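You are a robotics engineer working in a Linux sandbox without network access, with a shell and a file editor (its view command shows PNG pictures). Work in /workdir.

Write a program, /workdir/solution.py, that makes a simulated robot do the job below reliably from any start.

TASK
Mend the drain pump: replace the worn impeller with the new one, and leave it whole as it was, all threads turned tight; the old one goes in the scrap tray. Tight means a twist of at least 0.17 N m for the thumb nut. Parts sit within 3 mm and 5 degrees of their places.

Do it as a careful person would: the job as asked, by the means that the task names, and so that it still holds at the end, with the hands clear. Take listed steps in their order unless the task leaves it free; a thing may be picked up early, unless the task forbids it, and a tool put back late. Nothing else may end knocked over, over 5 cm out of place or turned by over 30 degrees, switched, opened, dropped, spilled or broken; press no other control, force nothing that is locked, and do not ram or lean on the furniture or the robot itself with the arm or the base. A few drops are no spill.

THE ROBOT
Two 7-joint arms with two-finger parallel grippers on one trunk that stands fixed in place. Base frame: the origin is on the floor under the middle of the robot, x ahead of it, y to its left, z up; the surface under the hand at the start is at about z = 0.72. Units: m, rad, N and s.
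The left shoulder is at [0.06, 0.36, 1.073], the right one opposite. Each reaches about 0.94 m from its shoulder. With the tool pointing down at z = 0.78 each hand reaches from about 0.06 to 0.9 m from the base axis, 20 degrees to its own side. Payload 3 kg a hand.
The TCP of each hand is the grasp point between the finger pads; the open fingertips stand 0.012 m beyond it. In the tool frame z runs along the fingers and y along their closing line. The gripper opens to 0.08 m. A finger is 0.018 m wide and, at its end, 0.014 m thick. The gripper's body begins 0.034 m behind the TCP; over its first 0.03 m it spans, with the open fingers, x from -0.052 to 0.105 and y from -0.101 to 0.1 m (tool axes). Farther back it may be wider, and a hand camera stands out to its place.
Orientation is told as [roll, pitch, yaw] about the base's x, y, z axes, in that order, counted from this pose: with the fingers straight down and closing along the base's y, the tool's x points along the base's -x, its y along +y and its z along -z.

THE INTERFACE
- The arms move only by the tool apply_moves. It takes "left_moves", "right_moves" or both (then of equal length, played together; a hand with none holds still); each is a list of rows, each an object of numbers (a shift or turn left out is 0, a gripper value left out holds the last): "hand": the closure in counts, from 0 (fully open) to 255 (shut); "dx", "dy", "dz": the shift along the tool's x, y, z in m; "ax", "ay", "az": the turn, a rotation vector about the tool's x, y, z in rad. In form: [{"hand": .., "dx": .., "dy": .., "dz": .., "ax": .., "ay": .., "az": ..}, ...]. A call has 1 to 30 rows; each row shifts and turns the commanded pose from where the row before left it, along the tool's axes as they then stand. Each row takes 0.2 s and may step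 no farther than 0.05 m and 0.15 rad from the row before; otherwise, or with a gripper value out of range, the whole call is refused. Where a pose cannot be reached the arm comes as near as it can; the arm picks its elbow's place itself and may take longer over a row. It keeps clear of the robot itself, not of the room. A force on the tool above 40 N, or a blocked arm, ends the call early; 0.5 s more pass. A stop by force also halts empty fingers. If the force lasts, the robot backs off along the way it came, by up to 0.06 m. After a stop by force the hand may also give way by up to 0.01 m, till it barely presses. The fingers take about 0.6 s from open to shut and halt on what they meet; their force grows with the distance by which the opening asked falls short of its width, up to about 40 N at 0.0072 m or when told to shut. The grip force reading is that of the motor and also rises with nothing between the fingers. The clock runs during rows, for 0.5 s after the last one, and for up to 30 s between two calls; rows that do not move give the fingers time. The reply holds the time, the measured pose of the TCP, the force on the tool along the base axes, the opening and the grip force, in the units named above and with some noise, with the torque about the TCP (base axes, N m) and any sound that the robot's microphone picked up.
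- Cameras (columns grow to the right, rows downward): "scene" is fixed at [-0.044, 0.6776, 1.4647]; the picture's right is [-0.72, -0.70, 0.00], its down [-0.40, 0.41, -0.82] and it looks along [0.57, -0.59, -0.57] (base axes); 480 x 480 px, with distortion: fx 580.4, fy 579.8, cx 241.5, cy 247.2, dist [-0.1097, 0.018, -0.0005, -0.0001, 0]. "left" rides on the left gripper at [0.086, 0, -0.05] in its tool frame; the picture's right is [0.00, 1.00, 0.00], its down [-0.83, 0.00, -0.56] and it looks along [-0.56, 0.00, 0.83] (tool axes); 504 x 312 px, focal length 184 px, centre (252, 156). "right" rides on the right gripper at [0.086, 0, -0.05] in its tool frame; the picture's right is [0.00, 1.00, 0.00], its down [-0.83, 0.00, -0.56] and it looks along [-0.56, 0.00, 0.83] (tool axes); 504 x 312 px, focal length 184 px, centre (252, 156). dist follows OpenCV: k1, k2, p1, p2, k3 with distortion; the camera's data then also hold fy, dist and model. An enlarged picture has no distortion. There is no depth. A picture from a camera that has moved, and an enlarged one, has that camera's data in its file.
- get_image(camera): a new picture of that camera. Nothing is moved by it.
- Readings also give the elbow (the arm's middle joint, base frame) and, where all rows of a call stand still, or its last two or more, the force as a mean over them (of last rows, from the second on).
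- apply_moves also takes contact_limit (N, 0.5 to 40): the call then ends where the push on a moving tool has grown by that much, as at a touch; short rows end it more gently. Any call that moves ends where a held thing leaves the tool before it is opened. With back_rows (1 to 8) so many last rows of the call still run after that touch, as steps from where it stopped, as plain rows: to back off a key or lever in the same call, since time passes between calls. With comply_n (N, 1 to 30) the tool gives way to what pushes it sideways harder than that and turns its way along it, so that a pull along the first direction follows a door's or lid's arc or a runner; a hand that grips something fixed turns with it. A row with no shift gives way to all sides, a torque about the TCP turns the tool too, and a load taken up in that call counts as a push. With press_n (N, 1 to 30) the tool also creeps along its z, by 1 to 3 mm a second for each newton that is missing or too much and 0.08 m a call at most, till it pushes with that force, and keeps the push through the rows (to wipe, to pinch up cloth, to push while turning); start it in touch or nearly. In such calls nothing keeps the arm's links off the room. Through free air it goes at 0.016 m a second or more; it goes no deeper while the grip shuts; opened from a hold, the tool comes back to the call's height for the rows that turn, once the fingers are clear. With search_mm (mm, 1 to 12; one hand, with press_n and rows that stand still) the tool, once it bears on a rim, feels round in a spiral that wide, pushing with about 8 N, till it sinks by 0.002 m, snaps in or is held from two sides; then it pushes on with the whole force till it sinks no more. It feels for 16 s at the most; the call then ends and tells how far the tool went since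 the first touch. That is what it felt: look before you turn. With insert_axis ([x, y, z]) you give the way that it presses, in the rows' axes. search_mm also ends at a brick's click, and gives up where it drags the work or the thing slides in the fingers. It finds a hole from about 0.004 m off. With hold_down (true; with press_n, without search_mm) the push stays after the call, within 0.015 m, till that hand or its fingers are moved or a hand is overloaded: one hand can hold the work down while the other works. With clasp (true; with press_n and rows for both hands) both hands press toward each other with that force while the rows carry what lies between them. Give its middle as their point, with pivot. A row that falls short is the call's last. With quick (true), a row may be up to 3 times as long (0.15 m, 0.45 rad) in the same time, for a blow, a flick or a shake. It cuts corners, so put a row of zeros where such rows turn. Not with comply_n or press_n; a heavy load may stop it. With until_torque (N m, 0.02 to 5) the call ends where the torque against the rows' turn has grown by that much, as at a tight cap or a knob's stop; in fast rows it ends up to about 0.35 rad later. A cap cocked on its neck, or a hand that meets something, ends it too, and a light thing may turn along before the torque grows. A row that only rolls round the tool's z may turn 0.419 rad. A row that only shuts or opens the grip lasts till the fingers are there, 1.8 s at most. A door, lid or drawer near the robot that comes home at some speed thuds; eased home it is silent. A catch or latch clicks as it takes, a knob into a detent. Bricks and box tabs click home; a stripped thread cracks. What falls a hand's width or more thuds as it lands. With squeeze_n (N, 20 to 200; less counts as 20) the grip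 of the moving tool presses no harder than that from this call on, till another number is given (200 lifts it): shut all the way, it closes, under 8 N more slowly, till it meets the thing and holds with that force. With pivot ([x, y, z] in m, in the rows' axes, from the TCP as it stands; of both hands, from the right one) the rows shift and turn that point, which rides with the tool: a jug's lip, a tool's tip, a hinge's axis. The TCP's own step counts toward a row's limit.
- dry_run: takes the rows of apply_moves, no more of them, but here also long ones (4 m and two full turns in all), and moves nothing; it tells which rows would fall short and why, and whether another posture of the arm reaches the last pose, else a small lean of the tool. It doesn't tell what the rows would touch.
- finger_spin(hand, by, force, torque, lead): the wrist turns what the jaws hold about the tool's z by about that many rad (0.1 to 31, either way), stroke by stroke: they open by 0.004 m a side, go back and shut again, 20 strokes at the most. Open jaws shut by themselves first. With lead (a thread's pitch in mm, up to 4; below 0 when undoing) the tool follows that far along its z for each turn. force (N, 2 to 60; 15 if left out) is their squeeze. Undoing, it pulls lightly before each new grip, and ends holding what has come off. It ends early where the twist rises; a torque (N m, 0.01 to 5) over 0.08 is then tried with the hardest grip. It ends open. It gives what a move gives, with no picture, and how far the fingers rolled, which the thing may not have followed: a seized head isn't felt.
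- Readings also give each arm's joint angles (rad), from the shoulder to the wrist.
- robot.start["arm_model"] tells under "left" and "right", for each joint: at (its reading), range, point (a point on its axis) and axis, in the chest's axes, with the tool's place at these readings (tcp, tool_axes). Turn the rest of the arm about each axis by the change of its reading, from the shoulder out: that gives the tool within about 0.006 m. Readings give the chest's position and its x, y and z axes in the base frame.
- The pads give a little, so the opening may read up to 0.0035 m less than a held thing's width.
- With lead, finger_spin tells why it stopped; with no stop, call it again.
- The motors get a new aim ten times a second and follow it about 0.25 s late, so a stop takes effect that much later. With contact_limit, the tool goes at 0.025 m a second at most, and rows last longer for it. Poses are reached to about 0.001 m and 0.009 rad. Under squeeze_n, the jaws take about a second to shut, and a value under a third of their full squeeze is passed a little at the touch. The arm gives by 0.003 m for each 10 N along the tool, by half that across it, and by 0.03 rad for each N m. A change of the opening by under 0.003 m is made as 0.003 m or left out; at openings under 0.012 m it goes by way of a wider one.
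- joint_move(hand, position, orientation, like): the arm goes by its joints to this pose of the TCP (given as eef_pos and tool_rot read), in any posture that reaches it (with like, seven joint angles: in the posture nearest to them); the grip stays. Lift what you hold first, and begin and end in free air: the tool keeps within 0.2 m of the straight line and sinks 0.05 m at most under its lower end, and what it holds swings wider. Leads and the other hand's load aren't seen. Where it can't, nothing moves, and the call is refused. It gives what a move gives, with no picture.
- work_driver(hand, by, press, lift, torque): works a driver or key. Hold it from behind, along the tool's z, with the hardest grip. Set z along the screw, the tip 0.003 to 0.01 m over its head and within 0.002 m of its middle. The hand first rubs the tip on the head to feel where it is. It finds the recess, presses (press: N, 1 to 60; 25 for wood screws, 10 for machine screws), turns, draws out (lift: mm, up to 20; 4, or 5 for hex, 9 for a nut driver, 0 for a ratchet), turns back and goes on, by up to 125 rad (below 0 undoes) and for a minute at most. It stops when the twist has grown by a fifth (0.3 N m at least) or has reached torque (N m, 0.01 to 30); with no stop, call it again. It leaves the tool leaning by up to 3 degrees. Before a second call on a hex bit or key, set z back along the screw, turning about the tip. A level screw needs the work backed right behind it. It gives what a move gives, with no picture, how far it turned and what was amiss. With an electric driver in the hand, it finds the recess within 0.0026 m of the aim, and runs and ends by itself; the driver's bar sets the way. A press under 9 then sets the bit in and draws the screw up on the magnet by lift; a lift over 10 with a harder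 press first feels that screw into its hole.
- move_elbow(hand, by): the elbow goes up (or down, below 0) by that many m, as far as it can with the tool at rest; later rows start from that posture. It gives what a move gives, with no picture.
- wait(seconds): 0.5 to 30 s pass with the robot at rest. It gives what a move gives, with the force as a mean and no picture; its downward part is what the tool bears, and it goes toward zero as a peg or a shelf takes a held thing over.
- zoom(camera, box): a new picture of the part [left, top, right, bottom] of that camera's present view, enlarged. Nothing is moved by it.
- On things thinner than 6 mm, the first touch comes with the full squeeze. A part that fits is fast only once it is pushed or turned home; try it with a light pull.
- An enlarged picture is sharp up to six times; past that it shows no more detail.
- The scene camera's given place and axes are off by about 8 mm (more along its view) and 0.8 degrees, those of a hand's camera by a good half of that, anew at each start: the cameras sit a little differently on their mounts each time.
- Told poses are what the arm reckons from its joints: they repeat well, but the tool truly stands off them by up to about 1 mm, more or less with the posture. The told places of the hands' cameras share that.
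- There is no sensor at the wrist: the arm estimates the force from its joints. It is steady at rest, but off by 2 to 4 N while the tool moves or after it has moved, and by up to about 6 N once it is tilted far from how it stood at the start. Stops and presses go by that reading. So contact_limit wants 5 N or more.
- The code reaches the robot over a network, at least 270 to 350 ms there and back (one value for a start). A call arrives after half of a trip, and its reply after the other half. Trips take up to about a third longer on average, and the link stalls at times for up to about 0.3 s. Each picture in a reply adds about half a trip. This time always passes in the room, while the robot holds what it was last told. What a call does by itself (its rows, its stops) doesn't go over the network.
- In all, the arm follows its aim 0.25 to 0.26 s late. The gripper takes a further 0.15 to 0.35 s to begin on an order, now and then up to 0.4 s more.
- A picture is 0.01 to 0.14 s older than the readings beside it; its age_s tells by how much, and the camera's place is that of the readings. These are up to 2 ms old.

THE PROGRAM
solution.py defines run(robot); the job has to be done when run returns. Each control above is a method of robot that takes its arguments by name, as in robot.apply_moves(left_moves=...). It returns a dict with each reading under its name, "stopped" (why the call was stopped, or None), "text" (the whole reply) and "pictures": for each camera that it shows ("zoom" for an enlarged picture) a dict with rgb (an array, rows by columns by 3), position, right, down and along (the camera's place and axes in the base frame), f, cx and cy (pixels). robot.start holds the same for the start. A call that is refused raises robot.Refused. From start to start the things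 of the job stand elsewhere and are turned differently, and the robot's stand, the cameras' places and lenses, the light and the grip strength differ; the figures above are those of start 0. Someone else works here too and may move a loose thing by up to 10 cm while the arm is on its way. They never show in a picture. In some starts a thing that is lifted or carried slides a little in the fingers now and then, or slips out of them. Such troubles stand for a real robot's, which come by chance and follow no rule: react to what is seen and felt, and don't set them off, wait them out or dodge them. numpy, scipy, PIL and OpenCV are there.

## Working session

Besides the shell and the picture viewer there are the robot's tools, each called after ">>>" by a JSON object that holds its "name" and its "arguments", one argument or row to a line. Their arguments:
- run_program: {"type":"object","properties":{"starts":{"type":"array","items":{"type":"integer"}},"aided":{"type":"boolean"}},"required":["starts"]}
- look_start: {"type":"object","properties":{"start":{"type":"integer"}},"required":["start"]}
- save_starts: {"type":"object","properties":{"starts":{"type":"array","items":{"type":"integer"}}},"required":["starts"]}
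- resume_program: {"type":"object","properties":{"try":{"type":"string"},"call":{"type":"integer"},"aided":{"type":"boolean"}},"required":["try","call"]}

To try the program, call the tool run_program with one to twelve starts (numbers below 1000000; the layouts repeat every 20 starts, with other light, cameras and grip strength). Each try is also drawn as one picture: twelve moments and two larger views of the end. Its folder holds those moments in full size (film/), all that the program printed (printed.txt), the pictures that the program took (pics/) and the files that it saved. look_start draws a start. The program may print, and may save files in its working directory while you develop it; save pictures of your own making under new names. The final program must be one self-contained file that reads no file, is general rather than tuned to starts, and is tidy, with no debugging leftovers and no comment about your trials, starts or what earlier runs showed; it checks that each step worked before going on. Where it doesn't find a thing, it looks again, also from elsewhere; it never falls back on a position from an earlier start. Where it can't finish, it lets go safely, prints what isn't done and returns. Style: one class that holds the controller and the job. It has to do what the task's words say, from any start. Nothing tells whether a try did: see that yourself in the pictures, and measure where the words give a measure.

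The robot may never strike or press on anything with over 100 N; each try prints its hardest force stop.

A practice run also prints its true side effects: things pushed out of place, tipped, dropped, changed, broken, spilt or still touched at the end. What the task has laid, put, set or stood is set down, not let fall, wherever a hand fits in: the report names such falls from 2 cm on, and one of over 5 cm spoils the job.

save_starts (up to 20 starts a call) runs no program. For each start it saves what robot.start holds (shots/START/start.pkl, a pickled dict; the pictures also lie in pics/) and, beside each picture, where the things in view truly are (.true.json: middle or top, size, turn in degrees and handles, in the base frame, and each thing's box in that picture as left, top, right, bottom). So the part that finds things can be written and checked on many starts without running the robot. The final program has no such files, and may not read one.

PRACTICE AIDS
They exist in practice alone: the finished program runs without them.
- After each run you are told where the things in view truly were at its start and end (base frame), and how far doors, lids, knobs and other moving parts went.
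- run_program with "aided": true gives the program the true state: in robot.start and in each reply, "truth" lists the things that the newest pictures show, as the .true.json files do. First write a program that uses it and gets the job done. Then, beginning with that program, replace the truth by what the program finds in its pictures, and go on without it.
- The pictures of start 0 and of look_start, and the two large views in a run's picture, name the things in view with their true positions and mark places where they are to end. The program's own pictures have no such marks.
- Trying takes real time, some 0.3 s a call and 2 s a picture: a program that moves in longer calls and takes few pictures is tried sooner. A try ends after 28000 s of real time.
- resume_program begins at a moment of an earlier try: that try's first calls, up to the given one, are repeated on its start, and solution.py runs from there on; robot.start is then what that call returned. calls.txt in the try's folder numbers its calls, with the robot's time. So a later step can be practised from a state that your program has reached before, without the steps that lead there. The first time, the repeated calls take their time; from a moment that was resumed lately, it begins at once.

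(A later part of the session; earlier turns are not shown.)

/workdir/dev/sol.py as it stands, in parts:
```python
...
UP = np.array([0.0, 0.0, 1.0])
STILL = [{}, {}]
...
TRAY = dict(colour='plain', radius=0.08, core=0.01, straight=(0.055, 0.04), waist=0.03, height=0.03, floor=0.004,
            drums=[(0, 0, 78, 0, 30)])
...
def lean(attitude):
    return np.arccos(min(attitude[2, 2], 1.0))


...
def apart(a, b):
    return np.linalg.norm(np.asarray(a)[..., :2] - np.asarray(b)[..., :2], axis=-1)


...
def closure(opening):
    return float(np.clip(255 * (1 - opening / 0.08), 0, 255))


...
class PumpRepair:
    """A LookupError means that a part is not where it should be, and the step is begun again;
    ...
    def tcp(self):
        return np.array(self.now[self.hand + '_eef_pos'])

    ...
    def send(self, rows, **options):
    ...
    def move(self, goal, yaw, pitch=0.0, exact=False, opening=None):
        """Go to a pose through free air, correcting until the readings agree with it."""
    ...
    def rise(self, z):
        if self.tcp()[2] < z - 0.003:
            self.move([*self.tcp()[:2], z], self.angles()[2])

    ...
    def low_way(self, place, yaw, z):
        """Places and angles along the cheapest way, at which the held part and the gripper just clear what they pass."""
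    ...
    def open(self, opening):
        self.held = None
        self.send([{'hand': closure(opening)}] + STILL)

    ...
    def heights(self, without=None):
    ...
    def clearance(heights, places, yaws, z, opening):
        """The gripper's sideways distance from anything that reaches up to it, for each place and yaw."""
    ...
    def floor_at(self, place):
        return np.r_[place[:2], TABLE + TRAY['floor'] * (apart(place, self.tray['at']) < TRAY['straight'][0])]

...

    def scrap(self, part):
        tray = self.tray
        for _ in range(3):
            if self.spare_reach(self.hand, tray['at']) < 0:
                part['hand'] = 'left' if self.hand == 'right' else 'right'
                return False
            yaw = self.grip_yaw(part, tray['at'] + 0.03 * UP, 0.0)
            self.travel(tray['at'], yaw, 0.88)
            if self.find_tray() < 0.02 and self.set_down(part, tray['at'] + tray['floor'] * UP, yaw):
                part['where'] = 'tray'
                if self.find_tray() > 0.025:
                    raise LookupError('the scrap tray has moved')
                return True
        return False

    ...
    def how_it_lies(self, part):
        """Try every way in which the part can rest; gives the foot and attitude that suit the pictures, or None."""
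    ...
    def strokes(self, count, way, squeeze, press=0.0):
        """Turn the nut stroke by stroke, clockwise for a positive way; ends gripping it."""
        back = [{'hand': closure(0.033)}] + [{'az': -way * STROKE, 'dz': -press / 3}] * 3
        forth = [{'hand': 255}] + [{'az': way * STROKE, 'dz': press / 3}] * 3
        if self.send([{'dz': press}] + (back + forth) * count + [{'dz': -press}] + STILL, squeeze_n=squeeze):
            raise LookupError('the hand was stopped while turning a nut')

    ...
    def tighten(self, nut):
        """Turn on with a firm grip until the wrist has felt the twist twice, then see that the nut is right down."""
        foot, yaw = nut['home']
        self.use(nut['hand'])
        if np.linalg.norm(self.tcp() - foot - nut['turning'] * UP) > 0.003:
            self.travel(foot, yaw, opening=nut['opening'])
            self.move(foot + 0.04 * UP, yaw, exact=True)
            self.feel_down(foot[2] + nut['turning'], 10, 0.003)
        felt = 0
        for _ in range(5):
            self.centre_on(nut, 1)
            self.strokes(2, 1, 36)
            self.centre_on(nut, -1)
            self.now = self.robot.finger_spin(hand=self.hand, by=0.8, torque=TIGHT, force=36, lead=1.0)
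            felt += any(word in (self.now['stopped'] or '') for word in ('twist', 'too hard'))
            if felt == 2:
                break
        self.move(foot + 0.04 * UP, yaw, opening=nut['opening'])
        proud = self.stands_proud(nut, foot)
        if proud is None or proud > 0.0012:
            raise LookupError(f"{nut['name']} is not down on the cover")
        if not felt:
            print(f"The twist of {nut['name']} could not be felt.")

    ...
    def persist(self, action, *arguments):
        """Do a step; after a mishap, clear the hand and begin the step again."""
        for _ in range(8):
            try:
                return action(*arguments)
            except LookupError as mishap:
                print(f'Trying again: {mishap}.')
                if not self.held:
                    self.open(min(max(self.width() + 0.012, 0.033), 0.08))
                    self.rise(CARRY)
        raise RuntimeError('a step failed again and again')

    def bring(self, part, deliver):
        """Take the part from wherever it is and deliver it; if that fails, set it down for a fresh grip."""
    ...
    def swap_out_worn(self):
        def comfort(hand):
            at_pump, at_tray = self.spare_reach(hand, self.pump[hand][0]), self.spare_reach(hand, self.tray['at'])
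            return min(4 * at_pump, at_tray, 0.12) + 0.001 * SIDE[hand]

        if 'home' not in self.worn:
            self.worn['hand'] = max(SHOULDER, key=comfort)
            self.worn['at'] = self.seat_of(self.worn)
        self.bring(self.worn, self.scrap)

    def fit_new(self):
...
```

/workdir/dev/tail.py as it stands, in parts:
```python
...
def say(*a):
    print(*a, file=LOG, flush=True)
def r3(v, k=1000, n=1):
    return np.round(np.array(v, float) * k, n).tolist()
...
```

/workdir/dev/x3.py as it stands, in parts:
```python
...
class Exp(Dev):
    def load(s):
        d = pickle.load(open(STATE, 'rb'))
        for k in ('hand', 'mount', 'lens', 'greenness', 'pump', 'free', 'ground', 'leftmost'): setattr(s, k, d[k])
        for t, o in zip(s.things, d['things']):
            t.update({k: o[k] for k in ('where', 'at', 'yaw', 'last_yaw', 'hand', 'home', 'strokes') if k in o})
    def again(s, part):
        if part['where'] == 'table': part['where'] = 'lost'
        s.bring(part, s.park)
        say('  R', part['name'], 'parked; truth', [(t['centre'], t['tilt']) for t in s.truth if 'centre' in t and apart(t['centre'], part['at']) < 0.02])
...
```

```bash
cd /workdir; python3 - <<'EOF'
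s=open('/workdir/dev/sol.py').read()
def rep(a,b,n=1):
    global s
    assert s.count(a)==n,(a,s.count(a)); s=s.replace(a,b)
rep('''    def scrap(self, part):''','''    def fell_into_tray(self, part):
        """Whether the lost part lies in the tray so that the fingers cannot take it again."""
        middle = self.floor_at(self.tray['at'])
        pose = self.how_it_lies(dict(part, at=middle)) if apart(part['at'], middle) < TRAY['radius'] else None
        if pose is None:
            return False
        part['at'] = self.floor_at(pose[0])
        return lean(pose[1]) > 0.2 or apart(pose[0], middle) > 0.012

    def scrap(self, part):''')
rep('''        self.bring(self.worn, self.scrap)
''','''        if self.worn['where'] != 'lost' or not self.fell_into_tray(self.worn):
            self.bring(self.worn, self.scrap)
''')
rep("for _ in range(8):\n            try:","for _ in range(12):\n            try:")
rep("self.strokes(2, 1, 36)","self.strokes(3, 1, 36)")
open('/workdir/dev/sol.py','w').write(s)
EOF
cat > dev/x6.py <<'EOF'

class Dropper(Dev):
    def __init__(s, robot):
        Dev.__init__(s, robot)
        s.rng = np.random.default_rng(int(abs(np.sum(robot.start['pictures']['left']['rgb'][::7, ::7].astype(int)))))
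        s.todo = set(PLAN(s.rng))
    def carry(s, place, yaw, z):
        part = s.held; who = sys._getframe(3).f_code.co_name
        key = (part['name'].split()[1] if 'nut' in part['name'] else part['name'], who)
        if key not in s.todo:
            return PumpRepair.carry(s, place, yaw, z)
        way = s.low_way(place, yaw, z); r = apart(way, s.pump['left'][0])
        ok = np.flatnonzero(r > 0.085 + part['radius'])
        if not len(ok): return PumpRepair.carry(s, place, yaw, z)
        s.todo.discard(key)
        p = way[s.rng.choice(ok)]
        if who == 'scrap' and s.rng.random() < 0.5: p = way[-s.rng.integers(1, 5)]
        PumpRepair.carry(s, p[:3], p[5], 0.0)
        tilt = 0.0 if part['name'] in ('cover', 'wear plate') else s.rng.uniform(0.5, 0.85)
        top = s.tcp(); 
        if s.clearance(s.heights(), top[None], np.array([p[5]]), top[2] - 0.03, 0.06)[0] < 0.04: top[2] = max(top[2], 0.83)
        if tilt:
            s.rise(top[2] + 0.01)
            try: s.move(s.tcp(), p[5], tilt)
            except RuntimeError: pass
        s.held = None
        s.send([{'hand': closure(part['width'] + 0.012)}] + STILL * 3)
        here = s.tcp()
        s.move(here + 0.05 * UP, p[5], tilt); s.move(s.tcp(), p[5])
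        t = s.robot.get_image(camera='scene').get('truth') or []
        if isinstance(t, dict): t = t['things']
        say('  DROP', key, r3(here), 'tilt %.2f' % tilt, [(x['centre'], x['tilt']) for x in t if part['name'].split()[1 if ' ' in part['name'] else 0] in x['name'] and 'centre' in x and apart(x['centre'], here) < 0.13], '#%d' % s.calls)
        s.held = part
        s.send([{'hand': 255}] + STILL)
        raise RuntimeError('drop not noticed')
def PLAN(rng):
    plan = [('worn impeller', 'scrap'), ('new impeller', 'lower_into_seat')]
    rest = [(n, w) for n in ('nut', 'strainer', 'shaft cap', 'cover', 'wear plate') for w in ('park', 'lower_into_seat')]
    return plan + [rest[i] for i in rng.choice(len(rest), 3, replace=False, p=np.repeat([2, 3, 3, 1, 1], 2) / 20)]
Dev = Dropper
EOF
cat dev/sol.py dev/tail.py dev/x6.py > solution.py; python3 -c "import solution"; rm -f log.txt
```

```text
(no output)
```

>>> {"name": "run_program", "arguments": {
  "starts": [40,41,42,43,45,47,51,55],
  "aided": true
}}

```text
start 40: the program crashed; ended at 0 s after 0 calls; force stops 0; side effects: none; picture: runs/046_start40/film.png
truly, at the start (base frame, m): new impeller middle [0.424, -0.059, 0.735], turned -13.0 degrees; yellow strainer middle [0.39, 0.13, 0.809], turned -90.0 degrees; grey pump cover middle [0.405, 0.13, 0.822], turned -90.0 degrees; thumb nut middle [0.45, 0.13, 0.801], turned -90.0 degrees; thumb nut middle [0.36, 0.182, 0.801], turned -90.0 degrees; thumb nut middle [0.36, 0.078, 0.801], turned -90.0 degrees; scrap tray top [0.289, -0.008, 0.724], turned -2.0 degrees; pump leaflet middle [0.597, 0.064, 0.853], turned -88.0 degrees; scrap tray middle [0.289, -0.008, 0.735], turned -2.0 degrees
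truly, at the end (base frame, m): new impeller middle [0.424, -0.059, 0.735], turned -13.0 degrees; yellow strainer middle [0.39, 0.13, 0.809], turned -90.0 degrees; grey pump cover middle [0.405, 0.13, 0.822], turned -90.0 degrees; thumb nut middle [0.45, 0.13, 0.801], turned -90.0 degrees; thumb nut middle [0.36, 0.182, 0.801], turned -90.0 degrees; thumb nut middle [0.36, 0.078, 0.801], turned -90.0 degrees; scrap tray top [0.289, -0.008, 0.724], turned -2.0 degrees; pump leaflet middle [0.597, 0.064, 0.853], turned -88.0 degrees; scrap tray middle [0.289, -0.008, 0.735], turned -2.0 degrees
Traceback (most recent call last):
  File "solution.py", line 1281, in run
    d = Dev(robot)
  File "solution.py", line 1293, in __init__
    Dev.__init__(s, robot)
    ~~~~~~~~~~~~^^^^^^^^^^
  File "solution.py", line 1293, in __init__
    Dev.__init__(s, robot)
    ~~~~~~~~~~~~^^^^^^^^^^
  File "solution.py", line 1293, in __init__
    Dev.__init__(s, robot)
    ~~~~~~~~~~~~^^^^^^^^^^
RecursionError: maximum recursion depth exceeded

start 41: the program crashed; ended at 0 s after 0 calls; force stops 0; side effects: none; picture: runs/046_start41/film.png
truly, at the start (base frame, m): new impeller middle [0.419, -0.045, 0.735], turned -81.0 degrees; grey pump cover middle [0.405, 0.08, 0.822], turned -90.0 degrees; thumb nut middle [0.45, 0.08, 0.801], turned -90.0 degrees; thumb nut middle [0.36, 0.132, 0.801], turned -90.0 degrees; thumb nut middle [0.36, 0.028, 0.801], turned -90.0 degrees; scrap tray top [0.551, -0.145, 0.724], turned -57.0 degrees; pump leaflet middle [0.646, 0.212, 0.853], turned -78.0 degrees; scrap tray middle [0.551, -0.145, 0.735], turned -57.0 degrees
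truly, at the end (base frame, m): new impeller middle [0.419, -0.045, 0.735], turned -81.0 degrees; grey pump cover middle [0.405, 0.08, 0.822], turned -90.0 degrees; thumb nut middle [0.45, 0.08, 0.801], turned -90.0 degrees; thumb nut middle [0.36, 0.132, 0.801], turned -90.0 degrees; thumb nut middle [0.36, 0.028, 0.801], turned -90.0 degrees; scrap tray top [0.551, -0.145, 0.724], turned -57.0 degrees; pump leaflet middle [0.646, 0.212, 0.853], turned -78.0 degrees; scrap tray middle [0.551, -0.145, 0.735], turned -57.0 degrees
Traceback (most recent call last):
  File "solution.py", line 1281, in run
    d = Dev(robot)
  File "solution.py", line 1293, in __init__
    Dev.__init__(s, robot)
    ~~~~~~~~~~~~^^^^^^^^^^
  File "solution.py", line 1293, in __init__
    Dev.__init__(s, robot)
    ~~~~~~~~~~~~^^^^^^^^^^
  File "solution.py", line 1293, in __init__
    Dev.__init__(s, robot)
    ~~~~~~~~~~~~^^^^^^^^^^
RecursionError: maximum recursion depth exceeded

start 42: the program crashed; ended at 0 s after 0 calls; force stops 0; side effects: none; picture: runs/046_start42/film.png
truly, at the start (base frame, m): new impeller middle [0.501, 0.249, 0.735], turned 116.0 degrees; yellow strainer middle [0.39, 0.23, 0.809], turned -90.0 degrees; grey pump cover middle [0.405, 0.23, 0.822], turned -90.0 degrees; thumb nut middle [0.45, 0.23, 0.801], turned -90.0 degrees; thumb nut middle [0.36, 0.282, 0.801], turned -90.0 degrees; thumb nut middle [0.36, 0.178, 0.801], turned -90.0 degrees; scrap tray top [0.395, 0.031, 0.724], turned -113.0 degrees; pump leaflet middle [0.74, 0.216, 0.853], turned -98.0 degrees; scrap tray middle [0.395, 0.031, 0.735], turned -113.0 degrees
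truly, at the end (base frame, m): new impeller middle [0.501, 0.249, 0.735], turned 116.0 degrees; yellow strainer middle [0.39, 0.23, 0.809], turned -90.0 degrees; grey pump cover middle [0.405, 0.23, 0.822], turned -90.0 degrees; thumb nut middle [0.45, 0.23, 0.801], turned -90.0 degrees; thumb nut middle [0.36, 0.282, 0.801], turned -90.0 degrees; thumb nut middle [0.36, 0.178, 0.801], turned -90.0 degrees; scrap tray top [0.395, 0.031, 0.724], turned -113.0 degrees; pump leaflet middle [0.74, 0.216, 0.853], turned -98.0 degrees; scrap tray middle [0.395, 0.031, 0.735], turned -113.0 degrees
Traceback (most recent call last):
  File "solution.py", line 1281, in run
    d = Dev(robot)
  File "solution.py", line 1293, in __init__
    Dev.__init__(s, robot)
    ~~~~~~~~~~~~^^^^^^^^^^
  File "solution.py", line 1293, in __init__
    Dev.__init__(s, robot)
    ~~~~~~~~~~~~^^^^^^^^^^
  File "solution.py", line 1293, in __init__
    Dev.__init__(s, robot)
    ~~~~~~~~~~~~^^^^^^^^^^
RecursionError: maximum recursion depth exceeded

start 43: the program crashed; ended at 0 s after 0 calls; force stops 0; side effects: none; picture: runs/046_start43/film.png
truly, at the start (base frame, m): new impeller middle [0.422, -0.173, 0.735], turned 66.0 degrees; yellow strainer middle [0.44, 0.13, 0.809], turned -90.0 degrees; grey pump cover middle [0.455, 0.13, 0.822], turned -90.0 degrees; thumb nut middle [0.5, 0.13, 0.801], turned -90.0 degrees; thumb nut middle [0.41, 0.182, 0.801], turned -90.0 degrees; thumb nut middle [0.41, 0.078, 0.801], turned -90.0 degrees; scrap tray top [0.389, -0.061, 0.724], turned 9.0 degrees; pump leaflet middle [0.73, -0.004, 0.853], turned -100.0 degrees; scrap tray middle [0.389, -0.061, 0.735], turned 9.0 degrees
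truly, at the end (base frame, m): new impeller middle [0.422, -0.173, 0.735], turned 66.0 degrees; yellow strainer middle [0.44, 0.13, 0.809], turned -90.0 degrees; grey pump cover middle [0.455, 0.13, 0.822], turned -90.0 degrees; thumb nut middle [0.5, 0.13, 0.801], turned -90.0 degrees; thumb nut middle [0.41, 0.182, 0.801], turned -90.0 degrees; thumb nut middle [0.41, 0.078, 0.801], turned -90.0 degrees; scrap tray top [0.389, -0.061, 0.724], turned 9.0 degrees; pump leaflet middle [0.73, -0.004, 0.853], turned -100.0 degrees; scrap tray middle [0.389, -0.061, 0.735], turned 9.0 degrees
Traceback (most recent call last):
  File "solution.py", line 1281, in run
    d = Dev(robot)
  File "solution.py", line 1293, in __init__
    Dev.__init__(s, robot)
    ~~~~~~~~~~~~^^^^^^^^^^
  File "solution.py", line 1293, in __init__
    Dev.__init__(s, robot)
    ~~~~~~~~~~~~^^^^^^^^^^
  File "solution.py", line 1293, in __init__
    Dev.__init__(s, robot)
    ~~~~~~~~~~~~^^^^^^^^^^
RecursionError: maximum recursion depth exceeded

start 45: the program crashed; ended at 0 s after 0 calls; force stops 0; side effects: none; picture: runs/046_start45/film.png
truly, at the start (base frame, m): new impeller middle [0.466, 0.063, 0.735], turned -14.0 degrees; yellow strainer middle [0.39, 0.13, 0.809], turned -90.0 degrees; grey pump cover middle [0.405, 0.13, 0.822], turned -90.0 degrees; thumb nut middle [0.45, 0.13, 0.801], turned -90.0 degrees; thumb nut middle [0.36, 0.182, 0.801], turned -90.0 degrees; thumb nut middle [0.36, 0.078, 0.801], turned -90.0 degrees; scrap tray top [0.448, -0.083, 0.724], turned -72.0 degrees; pump leaflet middle [0.763, 0.063, 0.853], turned -91.0 degrees; scrap tray middle [0.448, -0.083, 0.735], turned -72.0 degrees
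truly, at the end (base frame, m): new impeller middle [0.466, 0.063, 0.735], turned -14.0 degrees; yellow strainer middle [0.39, 0.13, 0.809], turned -90.0 degrees; grey pump cover middle [0.405, 0.13, 0.822], turned -90.0 degrees; thumb nut middle [0.45, 0.13, 0.801], turned -90.0 degrees; thumb nut middle [0.36, 0.182, 0.801], turned -90.0 degrees; thumb nut middle [0.36, 0.078, 0.801], turned -90.0 degrees; scrap tray top [0.448, -0.083, 0.724], turned -72.0 degrees; pump leaflet middle [0.763, 0.063, 0.853], turned -91.0 degrees; scrap tray middle [0.448, -0.083, 0.735], turned -72.0 degrees
Traceback (most recent call last):
  File "solution.py", line 1281, in run
    d = Dev(robot)
  File "solution.py", line 1293, in __init__
    Dev.__init__(s, robot)
    ~~~~~~~~~~~~^^^^^^^^^^
  File "solution.py", line 1293, in __init__
    Dev.__init__(s, robot)
    ~~~~~~~~~~~~^^^^^^^^^^
  File "solution.py", line 1293, in __init__
    Dev.__init__(s, robot)
    ~~~~~~~~~~~~^^^^^^^^^^
RecursionError: maximum recursion depth exceeded

start 47: the program crashed; ended at 0 s after 0 calls; force stops 0; side effects: none; picture: runs/046_start47/film.png
truly, at the start (base frame, m): new impeller middle [0.459, 0.133, 0.735], turned -31.0 degrees; grey pump cover middle [0.605, 0.13, 0.822], turned -90.0 degrees; thumb nut middle [0.65, 0.13, 0.801], turned -90.0 degrees; thumb nut middle [0.56, 0.182, 0.801], turned -90.0 degrees; thumb nut middle [0.56, 0.078, 0.801], turned -90.0 degrees; scrap tray top [0.603, -0.206, 0.724], turned -22.0 degrees; scrap tray middle [0.603, -0.206, 0.735], turned -22.0 degrees; pump leaflet middle [0.803, 0.238, 0.853], turned -83.0 degrees
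truly, at the end (base frame, m): new impeller middle [0.459, 0.133, 0.735], turned -31.0 degrees; grey pump cover middle [0.605, 0.13, 0.822], turned -90.0 degrees; thumb nut middle [0.65, 0.13, 0.801], turned -90.0 degrees; thumb nut middle [0.56, 0.182, 0.801], turned -90.0 degrees; thumb nut middle [0.56, 0.078, 0.801], turned -90.0 degrees; scrap tray top [0.603, -0.206, 0.724], turned -22.0 degrees; scrap tray middle [0.603, -0.206, 0.735], turned -22.0 degrees; pump leaflet middle [0.803, 0.238, 0.853], turned -83.0 degrees
Traceback (most recent call last):
  File "solution.py", line 1281, in run
    d = Dev(robot)
  File "solution.py", line 1293, in __init__
    Dev.__init__(s, robot)
    ~~~~~~~~~~~~^^^^^^^^^^
  File "solution.py", line 1293, in __init__
    Dev.__init__(s, robot)
    ~~~~~~~~~~~~^^^^^^^^^^
  File "solution.py", line 1293, in __init__
    Dev.__init__(s, robot)
    ~~~~~~~~~~~~^^^^^^^^^^
RecursionError: maximum recursion depth exceeded

start 51: the program crashed; ended at 0 s after 0 calls; force stops 0; side effects: none; picture: runs/046_start51/film.png
truly, at the start (base frame, m): new impeller middle [0.499, 0.382, 0.735], turned 57.0 degrees; yellow strainer middle [0.44, 0.23, 0.809], turned -90.0 degrees; grey pump cover middle [0.455, 0.23, 0.822], turned -90.0 degrees; thumb nut middle [0.5, 0.23, 0.801], turned -90.0 degrees; thumb nut middle [0.41, 0.282, 0.801], turned -90.0 degrees; thumb nut middle [0.41, 0.178, 0.801], turned -90.0 degrees; scrap tray top [0.351, 0.057, 0.724], turned 127.0 degrees; scrap tray middle [0.351, 0.057, 0.735], turned 127.0 degrees; pump leaflet middle [0.659, 0.339, 0.853], turned -90.0 degrees
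truly, at the end (base frame, m): new impeller middle [0.499, 0.382, 0.735], turned 57.0 degrees; yellow strainer middle [0.44, 0.23, 0.809], turned -90.0 degrees; grey pump cover middle [0.455, 0.23, 0.822], turned -90.0 degrees; thumb nut middle [0.5, 0.23, 0.801], turned -90.0 degrees; thumb nut middle [0.41, 0.282, 0.801], turned -90.0 degrees; thumb nut middle [0.41, 0.178, 0.801], turned -90.0 degrees; scrap tray top [0.351, 0.057, 0.724], turned 127.0 degrees; scrap tray middle [0.351, 0.057, 0.735], turned 127.0 degrees; pump leaflet middle [0.659, 0.339, 0.853], turned -90.0 degrees
Traceback (most recent call last):
  File "solution.py", line 1281, in run
    d = Dev(robot)
  File "solution.py", line 1293, in __init__
    Dev.__init__(s, robot)
    ~~~~~~~~~~~~^^^^^^^^^^
  File "solution.py", line 1293, in __init__
    Dev.__init__(s, robot)
    ~~~~~~~~~~~~^^^^^^^^^^
  File "solution.py", line 1293, in __init__
    Dev.__init__(s, robot)
    ~~~~~~~~~~~~^^^^^^^^^^
RecursionError: maximum recursion depth exceeded

start 55: the program crashed; ended at 0 s after 0 calls; force stops 0; side effects: none; picture: runs/046_start55/film.png
truly, at the start (base frame, m): new impeller middle [0.67, 0.057, 0.735], turned -104.0 degrees; yellow strainer middle [0.54, -0.02, 0.809], turned -90.0 degrees; grey pump cover middle [0.555, -0.02, 0.822], turned -90.0 degrees; thumb nut middle [0.6, -0.02, 0.801], turned -90.0 degrees; thumb nut middle [0.51, 0.032, 0.801], turned -90.0 degrees; thumb nut middle [0.51, -0.072, 0.801], turned -90.0 degrees; scrap tray top [0.69, -0.1, 0.724], turned 12.0 degrees
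truly, at the end (base frame, m): new impeller middle [0.67, 0.057, 0.735], turned -104.0 degrees; yellow strainer middle [0.54, -0.02, 0.809], turned -90.0 degrees; grey pump cover middle [0.555, -0.02, 0.822], turned -90.0 degrees; thumb nut middle [0.6, -0.02, 0.801], turned -90.0 degrees; thumb nut middle [0.51, 0.032, 0.801], turned -90.0 degrees; thumb nut middle [0.51, -0.072, 0.801], turned -90.0 degrees; scrap tray top [0.69, -0.1, 0.724], turned 12.0 degrees
Traceback (most recent call last):
  File "solution.py", line 1281, in run
    d = Dev(robot)
  File "solution.py", line 1293, in __init__
    Dev.__init__(s, robot)
    ~~~~~~~~~~~~^^^^^^^^^^
  File "solution.py", line 1293, in __init__
    Dev.__init__(s, robot)
    ~~~~~~~~~~~~^^^^^^^^^^
  File "solution.py", line 1293, in __init__
    Dev.__init__(s, robot)
    ~~~~~~~~~~~~^^^^^^^^^^
RecursionError: maximum recursion depth exceeded
```

```bash
cd /workdir; sed -i 's/Dev.__init__(s, robot)/super().__init__(robot)/' dev/x6.py; cat dev/sol.py dev/tail.py dev/x6.py > solution.py; cat > /tmp/chk.py <<'EOF'
import pickle,runpy,os
os.chdir('/tmp')
m=runpy.run_path('/workdir/solution.py')
class R:
    start=pickle.load(open('/workdir/shots/0/start.pkl','rb')); Refused=ValueError
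d=m['Dev'](R()); print(d.todo)
EOF
python3 /tmp/chk.py
```

```text
{('worn impeller', 'scrap'), ('shaft cap', 'lower_into_seat'), ('strainer', 'lower_into_seat'), ('shaft cap', 'park'), ('new impeller', 'lower_into_seat')}
```

>>> {"name": "run_program", "arguments": {
  "starts": [40,41,42,43,45,47,51,55],
  "aided": true
}}

```text
start 40: the program ran to its end; ended at 2210 s after 853 calls; force stops 0; side effects: pump impeller worn was dropped, not set down; picture: runs/047_start40/film.png
truly, at the start (base frame, m): new impeller middle [0.424, -0.059, 0.735], turned -13.0 degrees; yellow strainer middle [0.39, 0.13, 0.809], turned -90.0 degrees; grey pump cover middle [0.405, 0.13, 0.822], turned -90.0 degrees; thumb nut middle [0.45, 0.13, 0.801], turned -90.0 degrees; thumb nut middle [0.36, 0.182, 0.801], turned -90.0 degrees; thumb nut middle [0.36, 0.078, 0.801], turned -90.0 degrees; scrap tray top [0.289, -0.008, 0.724], turned -2.0 degrees; pump leaflet middle [0.597, 0.064, 0.853], turned -88.0 degrees; scrap tray middle [0.289, -0.008, 0.735], turned -2.0 degrees
truly, at the end (base frame, m): new impeller middle [0.289, -0.005, 0.739], turned -44.0 degrees; wear plate middle [0.58, 0.406, 0.731], turned -90.0 degrees; yellow strainer middle [0.315, -0.146, 0.742], turned 76.0 degrees; grey pump cover middle [0.427, 0.286, 0.755], turned -90.0 degrees; red shaft cap middle [0.435, -0.182, 0.727], turned -90.0 degrees; thumb nut middle [0.483, 0.369, 0.729], turned -149.0 degrees; thumb nut middle [0.497, 0.442, 0.729], turned 63.0 degrees; thumb nut middle [0.244, 0.142, 0.729], turned -14.0 degrees; worn impeller middle [0.211, 0.159, 0.743], turned -129.0 degrees; scrap tray top [0.289, -0.008, 0.724], turned -2.0 degrees
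Trying again: the cover slipped out of the fingers.
Trying again: the strainer slipped out of the fingers.
Trying again: the worn impeller slipped out of the fingers.
Stopped: the new impeller is not to be found. Not done: fit the new impeller; refit shaft cap; refit wear plate; refit strainer; refit cover; refit thumb nut 1; refit thumb nut 2; refit thumb nut 3; tighten thumb nut 3; tighten thumb nut 2; tighten thumb nut 1.

start 41: the program ran to its end; ended at 2117 s after 832 calls; force stops 0; side effects: none; picture: runs/047_start41/film.png
truly, at the start (base frame, m): new impeller middle [0.419, -0.045, 0.735], turned -81.0 degrees; grey pump cover middle [0.405, 0.08, 0.822], turned -90.0 degrees; thumb nut middle [0.45, 0.08, 0.801], turned -90.0 degrees; thumb nut middle [0.36, 0.132, 0.801], turned -90.0 degrees; thumb nut middle [0.36, 0.028, 0.801], turned -90.0 degrees; scrap tray top [0.551, -0.145, 0.724], turned -57.0 degrees; pump leaflet middle [0.646, 0.212, 0.853], turned -78.0 degrees; scrap tray middle [0.551, -0.145, 0.735], turned -57.0 degrees
truly, at the end (base frame, m): new impeller middle [0.419, -0.045, 0.735], turned -81.0 degrees; grey pump cover middle [0.343, -0.207, 0.755], turned -93.0 degrees; thumb nut middle [0.268, -0.038, 0.729], turned 69.0 degrees; thumb nut middle [0.461, 0.262, 0.729], turned 127.0 degrees; thumb nut middle [0.242, 0.033, 0.729], turned -1.0 degrees; worn impeller middle [0.532, -0.086, 0.739], turned -23.0 degrees; scrap tray top [0.553, -0.116, 0.724], turned -61.0 degrees
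Trying again: the thumb nut 1 slipped out of the fingers.
Trying again: the cover slipped out of the fingers.
Trying again: the worn impeller slipped out of the fingers.
Trying again: the hand met something on its way down to the worn impeller.
Trying again: the hand met something on its way down to the worn impeller.
Trying again: the hand met something on its way down to the worn impeller.
Trying again: the hand met something on its way down to the worn impeller.
Trying again: the hand met something on its way down to the worn impeller.
Trying again: the hand met something on its way down to the worn impeller.
Trying again: the hand met something on its way down to the worn impeller.
Stopped: the worn impeller is not to be found. Not done: scrap the worn impeller; fit the new impeller; refit shaft cap; refit wear plate; refit strainer; refit cover; refit thumb nut 1; refit thumb nut 2; refit thumb nut 3; tighten thumb nut 3; tighten thumb nut 2; tighten thumb nut 1.

start 42: the program ran to its end; ended at 1610 s after 627 calls; force stops 9, the hardest at 121 N; side effects: none; picture: runs/047_start42/film.png
truly, at the start (base frame, m): new impeller middle [0.501, 0.249, 0.735], turned 116.0 degrees; yellow strainer middle [0.39, 0.23, 0.809], turned -90.0 degrees; grey pump cover middle [0.405, 0.23, 0.822], turned -90.0 degrees; thumb nut middle [0.45, 0.23, 0.801], turned -90.0 degrees; thumb nut middle [0.36, 0.282, 0.801], turned -90.0 degrees; thumb nut middle [0.36, 0.178, 0.801], turned -90.0 degrees; scrap tray top [0.395, 0.031, 0.724], turned -113.0 degrees; pump leaflet middle [0.74, 0.216, 0.853], turned -98.0 degrees; scrap tray middle [0.395, 0.031, 0.735], turned -113.0 degrees
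truly, at the end (base frame, m): new impeller middle [0.501, 0.249, 0.735], turned 116.0 degrees; wear plate middle [0.593, 0.37, 0.731], turned -90.0 degrees; yellow strainer middle [0.257, -0.003, 0.742], turned -103.0 degrees; grey pump cover middle [0.489, 0.502, 0.755], turned -90.0 degrees; red shaft cap middle [0.455, 0.159, 0.728], turned -93.0 degrees; thumb nut middle [0.532, 0.119, 0.729], turned 172.0 degrees; thumb nut middle [0.496, 0.383, 0.729], turned 98.0 degrees; thumb nut middle [0.269, 0.118, 0.729], turned -75.0 degrees; worn impeller middle [0.39, 0.23, 0.779], turned -90.0 degrees; scrap tray top [0.395, 0.031, 0.724], turned -113.0 degrees
Trying again: the strainer slipped out of the fingers.
Trying again: the shaft cap slipped out of the fingers.
Trying again: the left hand was stopped on its way.
Trying again: the left hand was stopped on its way.
Trying again: the left hand was stopped on its way.
Trying again: the left hand was stopped on its way.
Trying again: the left hand was stopped on its way.
Trying again: the left hand was stopped on its way.
Trying again: the left hand was stopped on its way.
Trying again: the left hand was stopped on its way.
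Trying again: the left hand was stopped on its way.
Trying again: the left hand was stopped on its way.
Trying again: the left hand was stopped on its way.
Stopped: a step failed again and again. Not done: take off shaft cap; scrap the worn impeller; fit the new impeller; refit shaft cap; refit wear plate; refit strainer; refit cover; refit thumb nut 1; refit thumb nut 2; refit thumb nut 3; tighten thumb nut 3; tighten thumb nut 2; tighten thumb nut 1.

start 43: the program ran to its end; ended at 1880 s after 704 calls; force stops 0; side effects: none; picture: runs/047_start43/film.png
truly, at the start (base frame, m): new impeller middle [0.422, -0.173, 0.735], turned 66.0 degrees; yellow strainer middle [0.44, 0.13, 0.809], turned -90.0 degrees; grey pump cover middle [0.455, 0.13, 0.822], turned -90.0 degrees; thumb nut middle [0.5, 0.13, 0.801], turned -90.0 degrees; thumb nut middle [0.41, 0.182, 0.801], turned -90.0 degrees; thumb nut middle [0.41, 0.078, 0.801], turned -90.0 degrees; scrap tray top [0.389, -0.061, 0.724], turned 9.0 degrees; pump leaflet middle [0.73, -0.004, 0.853], turned -100.0 degrees; scrap tray middle [0.389, -0.061, 0.735], turned 9.0 degrees
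truly, at the end (base frame, m): new impeller middle [0.422, -0.173, 0.735], turned 66.0 degrees; wear plate middle [0.495, 0.406, 0.731], turned -90.0 degrees; yellow strainer middle [0.496, 0.251, 0.742], turned -180.0 degrees; grey pump cover middle [0.571, 0.022, 0.755], turned -87.0 degrees; red shaft cap middle [0.556, 0.322, 0.727], turned 110.0 degrees; thumb nut middle [0.568, 0.25, 0.729], turned -111.0 degrees; thumb nut middle [0.484, 0.321, 0.729], turned 121.0 degrees; thumb nut middle [0.304, 0.058, 0.729], turned 3.0 degrees; worn impeller middle [0.37, -0.183, 0.735], turned -71.0 degrees; scrap tray top [0.389, -0.061, 0.724], turned 9.0 degrees
Trying again: the cover slipped out of the fingers.
Trying again: the shaft cap slipped out of the fingers.
Trying again: the worn impeller slipped out of the fingers.
Stopped: the worn impeller is not to be found. Not done: scrap the worn impeller; fit the new impeller; refit shaft cap; refit wear plate; refit strainer; refit cover; refit thumb nut 1; refit thumb nut 2; refit thumb nut 3; tighten thumb nut 3; tighten thumb nut 2; tighten thumb nut 1.

start 45: the program ran to its end; ended at 3404 s after 1256 calls; force stops 2, the hardest at 42 N; side effects: none; picture: runs/047_start45/film.png
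truly, at the start (base frame, m): new impeller middle [0.466, 0.063, 0.735], turned -14.0 degrees; yellow strainer middle [0.39, 0.13, 0.809], turned -90.0 degrees; grey pump cover middle [0.405, 0.13, 0.822], turned -90.0 degrees; thumb nut middle [0.45, 0.13, 0.801], turned -90.0 degrees; thumb nut middle [0.36, 0.182, 0.801], turned -90.0 degrees; thumb nut middle [0.36, 0.078, 0.801], turned -90.0 degrees; scrap tray top [0.448, -0.083, 0.724], turned -72.0 degrees; pump leaflet middle [0.763, 0.063, 0.853], turned -91.0 degrees; scrap tray middle [0.448, -0.083, 0.735], turned -72.0 degrees
truly, at the end (base frame, m): yellow strainer middle [0.39, 0.13, 0.809], turned -90.0 degrees; grey pump cover middle [0.406, 0.131, 0.822], turned -90.0 degrees; thumb nut middle [0.45, 0.13, 0.801], turned -132.0 degrees; thumb nut middle [0.36, 0.182, 0.801], turned -174.0 degrees; thumb nut middle [0.36, 0.078, 0.801], turned -51.0 degrees; worn impeller middle [0.441, -0.061, 0.739], turned -35.0 degrees; scrap tray top [0.448, -0.083, 0.724], turned -72.0 degrees
Trying again: the thumb nut 1 slipped out of the fingers.
Trying again: the worn impeller slipped out of the fingers.
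Trying again: the shaft cap slipped out of the fingers.
Trying again: the shaft cap is not back on its foot.
Trying again: the shaft cap has to be gripped anew.
Trying again: the strainer slipped out of the fingers.
Trying again: the thumb nut 1 slipped out of the fingers.
Trying again: the thumb nut 3 slipped out of the fingers.
The pump is mended.

start 47: the program ran to its end; ended at 1239 s after 397 calls; force stops 0; side effects: none; picture: runs/047_start47/film.png
truly, at the start (base frame, m): new impeller middle [0.459, 0.133, 0.735], turned -31.0 degrees; grey pump cover middle [0.605, 0.13, 0.822], turned -90.0 degrees; thumb nut middle [0.65, 0.13, 0.801], turned -90.0 degrees; thumb nut middle [0.56, 0.182, 0.801], turned -90.0 degrees; thumb nut middle [0.56, 0.078, 0.801], turned -90.0 degrees; scrap tray top [0.603, -0.206, 0.724], turned -22.0 degrees; scrap tray middle [0.603, -0.206, 0.735], turned -22.0 degrees; pump leaflet middle [0.803, 0.238, 0.853], turned -83.0 degrees
truly, at the end (base frame, m): new impeller middle [0.459, 0.133, 0.735], turned -31.0 degrees; wear plate middle [0.59, 0.13, 0.789], turned -90.0 degrees; yellow strainer middle [0.647, -0.01, 0.741], turned -91.0 degrees; grey pump cover middle [0.608, 0.308, 0.755], turned -91.0 degrees; red shaft cap middle [0.59, 0.13, 0.802], turned -90.0 degrees; thumb nut middle [0.567, -0.028, 0.729], turned -56.0 degrees; thumb nut middle [0.472, 0.262, 0.729], turned 133.0 degrees; thumb nut middle [0.471, 0.009, 0.729], turned 5.0 degrees; scrap tray top [0.603, -0.206, 0.724], turned -22.0 degrees
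Trying again: the strainer slipped out of the fingers.
Stopped: the strainer is not to be found. Not done: take off strainer; take off wear plate; take off shaft cap; scrap the worn impeller; fit the new impeller; refit shaft cap; refit wear plate; refit strainer; refit cover; refit thumb nut 1; refit thumb nut 2; refit thumb nut 3; tighten thumb nut 3; tighten thumb nut 2; tighten thumb nut 1.

start 51: the program ran to its end; ended at 1099 s after 345 calls; force stops 0; side effects: none; picture: runs/047_start51/film.png
truly, at the start (base frame, m): new impeller middle [0.499, 0.382, 0.735], turned 57.0 degrees; yellow strainer middle [0.44, 0.23, 0.809], turned -90.0 degrees; grey pump cover middle [0.455, 0.23, 0.822], turned -90.0 degrees; thumb nut middle [0.5, 0.23, 0.801], turned -90.0 degrees; thumb nut middle [0.41, 0.282, 0.801], turned -90.0 degrees; thumb nut middle [0.41, 0.178, 0.801], turned -90.0 degrees; scrap tray top [0.351, 0.057, 0.724], turned 127.0 degrees; scrap tray middle [0.351, 0.057, 0.735], turned 127.0 degrees; pump leaflet middle [0.659, 0.339, 0.853], turned -90.0 degrees
truly, at the end (base frame, m): new impeller middle [0.499, 0.382, 0.735], turned 57.0 degrees; wear plate middle [0.44, 0.23, 0.789], turned -90.0 degrees; yellow strainer middle [0.365, 0.351, 0.742], turned -90.0 degrees; grey pump cover middle [0.644, -0.001, 0.755], turned -89.0 degrees; red shaft cap middle [0.44, 0.23, 0.802], turned -90.0 degrees; thumb nut middle [0.52, 0.058, 0.729], turned -111.0 degrees; thumb nut middle [0.471, 0.503, 0.729], turned 131.0 degrees; thumb nut middle [0.484, -0.013, 0.729], turned 15.0 degrees; worn impeller middle [0.44, 0.23, 0.779], turned -90.0 degrees; scrap tray top [0.351, 0.057, 0.724], turned 127.0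 degrees; pump leaflet middle [0.659, 0.339, 0.853], turned -90.0 degrees
Trying again: the strainer slipped out of the fingers.
Stopped: the strainer is not to be found. Not done: take off strainer; take off wear plate; take off shaft cap; scrap the worn impeller; fit the new impeller; refit shaft cap; refit wear plate; refit strainer; refit cover; refit thumb nut 1; refit thumb nut 2; refit thumb nut 3; tighten thumb nut 3; tighten thumb nut 2; tighten thumb nut 1.

start 55: the program ran to its end; ended at 1863 s after 707 calls; force stops 0; side effects: none; picture: runs/047_start55/film.png
truly, at the start (base frame, m): new impeller middle [0.67, 0.057, 0.735], turned -104.0 degrees; yellow strainer middle [0.54, -0.02, 0.809], turned -90.0 degrees; grey pump cover middle [0.555, -0.02, 0.822], turned -90.0 degrees; thumb nut middle [0.6, -0.02, 0.801], turned -90.0 degrees; thumb nut middle [0.51, 0.032, 0.801], turned -90.0 degrees; thumb nut middle [0.51, -0.072, 0.801], turned -90.0 degrees; scrap tray top [0.69, -0.1, 0.724], turned 12.0 degrees
truly, at the end (base frame, m): new impeller middle [0.67, 0.057, 0.735], turned -104.0 degrees; wear plate middle [0.449, -0.194, 0.731], turned -89.0 degrees; yellow strainer middle [0.412, -0.025, 0.742], turned -90.0 degrees; grey pump cover middle [0.5, 0.166, 0.755], turned -91.0 degrees; red shaft cap middle [0.677, 0.178, 0.727], turned -91.0 degrees; thumb nut middle [0.605, 0.166, 0.729], turned -105.0 degrees; thumb nut middle [0.412, 0.071, 0.729], turned 133.0 degrees; thumb nut middle [0.412, -0.111, 0.729], turned 9.0 degrees; worn impeller middle [0.544, -0.198, 0.735], turned -164.0 degrees; scrap tray top [0.69, -0.1, 0.724], turned 12.0 degrees
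Trying again: the thumb nut 1 slipped out of the fingers.
Trying again: the thumb nut 1 slipped out of the fingers.
Trying again: the thumb nut 1 slipped out of the fingers.
Trying again: the worn impeller slipped out of the fingers.
Stopped: the worn impeller is not to be found. Not done: scrap the worn impeller; fit the new impeller; refit shaft cap; refit wear plate; refit strainer; refit cover; refit thumb nut 1; refit thumb nut 2; refit thumb nut 3; tighten thumb nut 3; tighten thumb nut 2; tighten thumb nut 1.
```

```bash
cd /workdir; grep -h "DROP" runs/047_*/log.txt | cut -c1-170 | sed -e "s/lower_into_seat/in/"; for s in 47 51; do echo "-- $s"; awk '/DROP \(.strainer/{f=1} f' runs/047_start$s/log.txt | grep "fit \|sightings\|stand_up" | sed -e 's/ tcp .*//' -e 's/ d \[[^]]*\]//' | cut -c5-160 | head -14; done
```

```text
  DROP ('cover', 'park') [412.1, 286.3, 817.7] tilt 0.00 [([0.428, 0.286, 0.755], 0)] #247
  DROP ('strainer', 'park') [343.7, -138.0, 811.8] tilt 0.52 [([0.336, -0.138, 0.74], 90)] #297
  DROP ('worn impeller', 'scrap') [316.2, 45.4, 840.0] tilt 0.68 [] #463
  DROP ('nut', 'park') [475.4, 231.2, 840.4] tilt 0.51 [] #96
  DROP ('cover', 'park') [329.5, -107.7, 797.3] tilt 0.00 [([0.346, -0.108, 0.755], 0)] #378
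  DROP ('worn impeller', 'scrap') [548.5, -137.7, 804.1] tilt 0.66 [([0.528, -0.115, 0.739], 0)] #488
  DROP ('strainer', 'park') [490.5, 322.7, 840.1] tilt 0.76 [([0.572, 0.323, 0.74], 90)] #282
  DROP ('shaft cap', 'park') [582.4, 151.3, 839.9] tilt 0.58 [([0.455, 0.159, 0.728], 88)] #413
  DROP ('cover', 'park') [555.5, 21.6, 831.9] tilt 0.00 [([0.56, 0.018, 0.755], 0)] #251
  DROP ('shaft cap', 'park') [595.3, 197.6, 840.0] tilt 0.83 [([0.65, 0.194, 0.728], 88)] #335
  DROP ('worn impeller', 'scrap') [404.9, -30.8, 839.8] tilt 0.54 [] #515
  DROP ('worn impeller', 'scrap') [447.5, -81.7, 805.2] tilt 0.82 [([0.441, -0.061, 0.739], 126)] #348
  DROP ('shaft cap', 'in') [438.6, 240.1, 840.1] tilt 0.82 [([0.486, 0.194, 0.728], 88)] #413
  DROP ('strainer', 'in') [316.6, 12.4, 840.0] tilt 0.74 [([0.27, 0.012, 0.742], 0)] #756
  DROP ('nut', 'in') [518.8, 176.5, 840.5] tilt 0.72 [] #861
  DROP ('strainer', 'park') [639.5, -9.2, 840.0] tilt 0.60 [([0.647, -0.01, 0.741], 135)] #253
  DROP ('strainer', 'park') [430.2, 351.0, 839.8] tilt 0.70 [([0.365, 0.351, 0.742], 0)] #260
  DROP ('nut', 'park') [604.0, 146.1, 839.3] tilt 0.64 [([0.656, 0.103, 0.729], 180)] #100
  DROP ('worn impeller', 'scrap') [639.0, -73.5, 840.3] tilt 0.64 [] #516
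-- 47
  fit how_it_lies pic 38 #263 [638.3, -8.6, 720.3] yaw 0.0 lean 0.3 q 0.38 [([0.647, -0.01, 0.741], -91.0, 135)]
  fit how_it_lies pic 38 #263 [641.4, 7.6, 739.6] yaw -83.7 lean 89.9 q 0.35 [([0.647, -0.01, 0.741], -91.0, 135)]
stand_up left ['strainer'] -> False
sightings left ['strainer', '..'] -> [array([ 0.64, -0.01,  0.72]), array([0.484, 0.242, 0.72 ])]
  fit how_it_lies pic 42 #275 [637.0, -9.0, 720.0] yaw -0.0 lean 0.5 q 0.35 [([0.647, -0.01, 0.741], -91.0, 135)]
  fit how_it_lies pic 42 #275 [642.0, 7.4, 739.7] yaw -83.0 lean 89.3 q 0.33 [([0.647, -0.01, 0.741], -91.0, 135)]
stand_up left ['strainer'] -> False
  fit how_it_lies pic 44 #283 [460.6, 257.3, 720.1] yaw -0.0 lean 0.3 q 0.16 
  fit how_it_lies pic 44 #283 [471.0, 284.5, 739.7] yaw 84.3 lean 90.3 q 0.10 
stand_up left ['strainer'] -> False
sightings left ['strainer', '..'] -> [array([ 0.648, -0.002,  0.72 ])]
  fit how_it_lies pic 48 #295 [638.2, -8.1, 720.1] yaw -0.0 lean 0.1 q 0.37 [([0.647, -0.01, 0.741], -91.0, 135)]
  fit how_it_lies pic 48 #295 [640.3, 7.3, 739.8] yaw -83.3 lean 89.5 q 0.39 [([0.647, -0.01, 0.741], -91.0, 135)]
stand_up left ['strainer'] -> False
-- 51
  fit how_it_lies pic 38 #270 [428.2, 331.3, 720.0] yaw -0.0 lean 0.0 q 0.03 
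  fit how_it_lies pic 38 #270 [387.2, 351.3, 739.7] yaw 147.1 lean 90.0 q 0.08 [([0.365, 0.351, 0.742], -90.0, 0)]
stand_up left ['strainer'] -> False
sightings left ['strainer', '..'] -> [array([0.368, 0.354, 0.72 ]), array([0.512, 0.078, 0.72 ]), array([0.476, 0.01 , 0.72 ])]
  fit how_it_lies pic 42 #282 [514.1, 67.9, 720.0] yaw 0.0 lean 0.2 q 0.16 
  fit how_it_lies pic 42 #282 [540.1, 49.9, 739.7] yaw -40.9 lean 90.2 q 0.17 
stand_up left ['strainer'] -> False
  fit how_it_lies pic 44 #290 [491.9, -9.9, 720.0] yaw -0.0 lean 0.1 q 0.11 
  fit how_it_lies pic 44 #290 [469.9, -29.5, 739.7] yaw 67.7 lean 89.8 q 0.10 
stand_up left ['strainer'] -> False
sightings left ['strainer', '..'] -> [array([0.364, 0.35 , 0.72 ]), array([0.512, 0.082, 0.72 ])]
  fit how_it_lies pic 48 #302 [521.5, 67.3, 719.9] yaw 0.0 lean 0.1 q 0.13 
  fit how_it_lies pic 48 #302 [522.7, 83.1, 739.8] yaw -112.3 lean 89.9 q 0.11 
stand_up left ['strainer'] -> False
```

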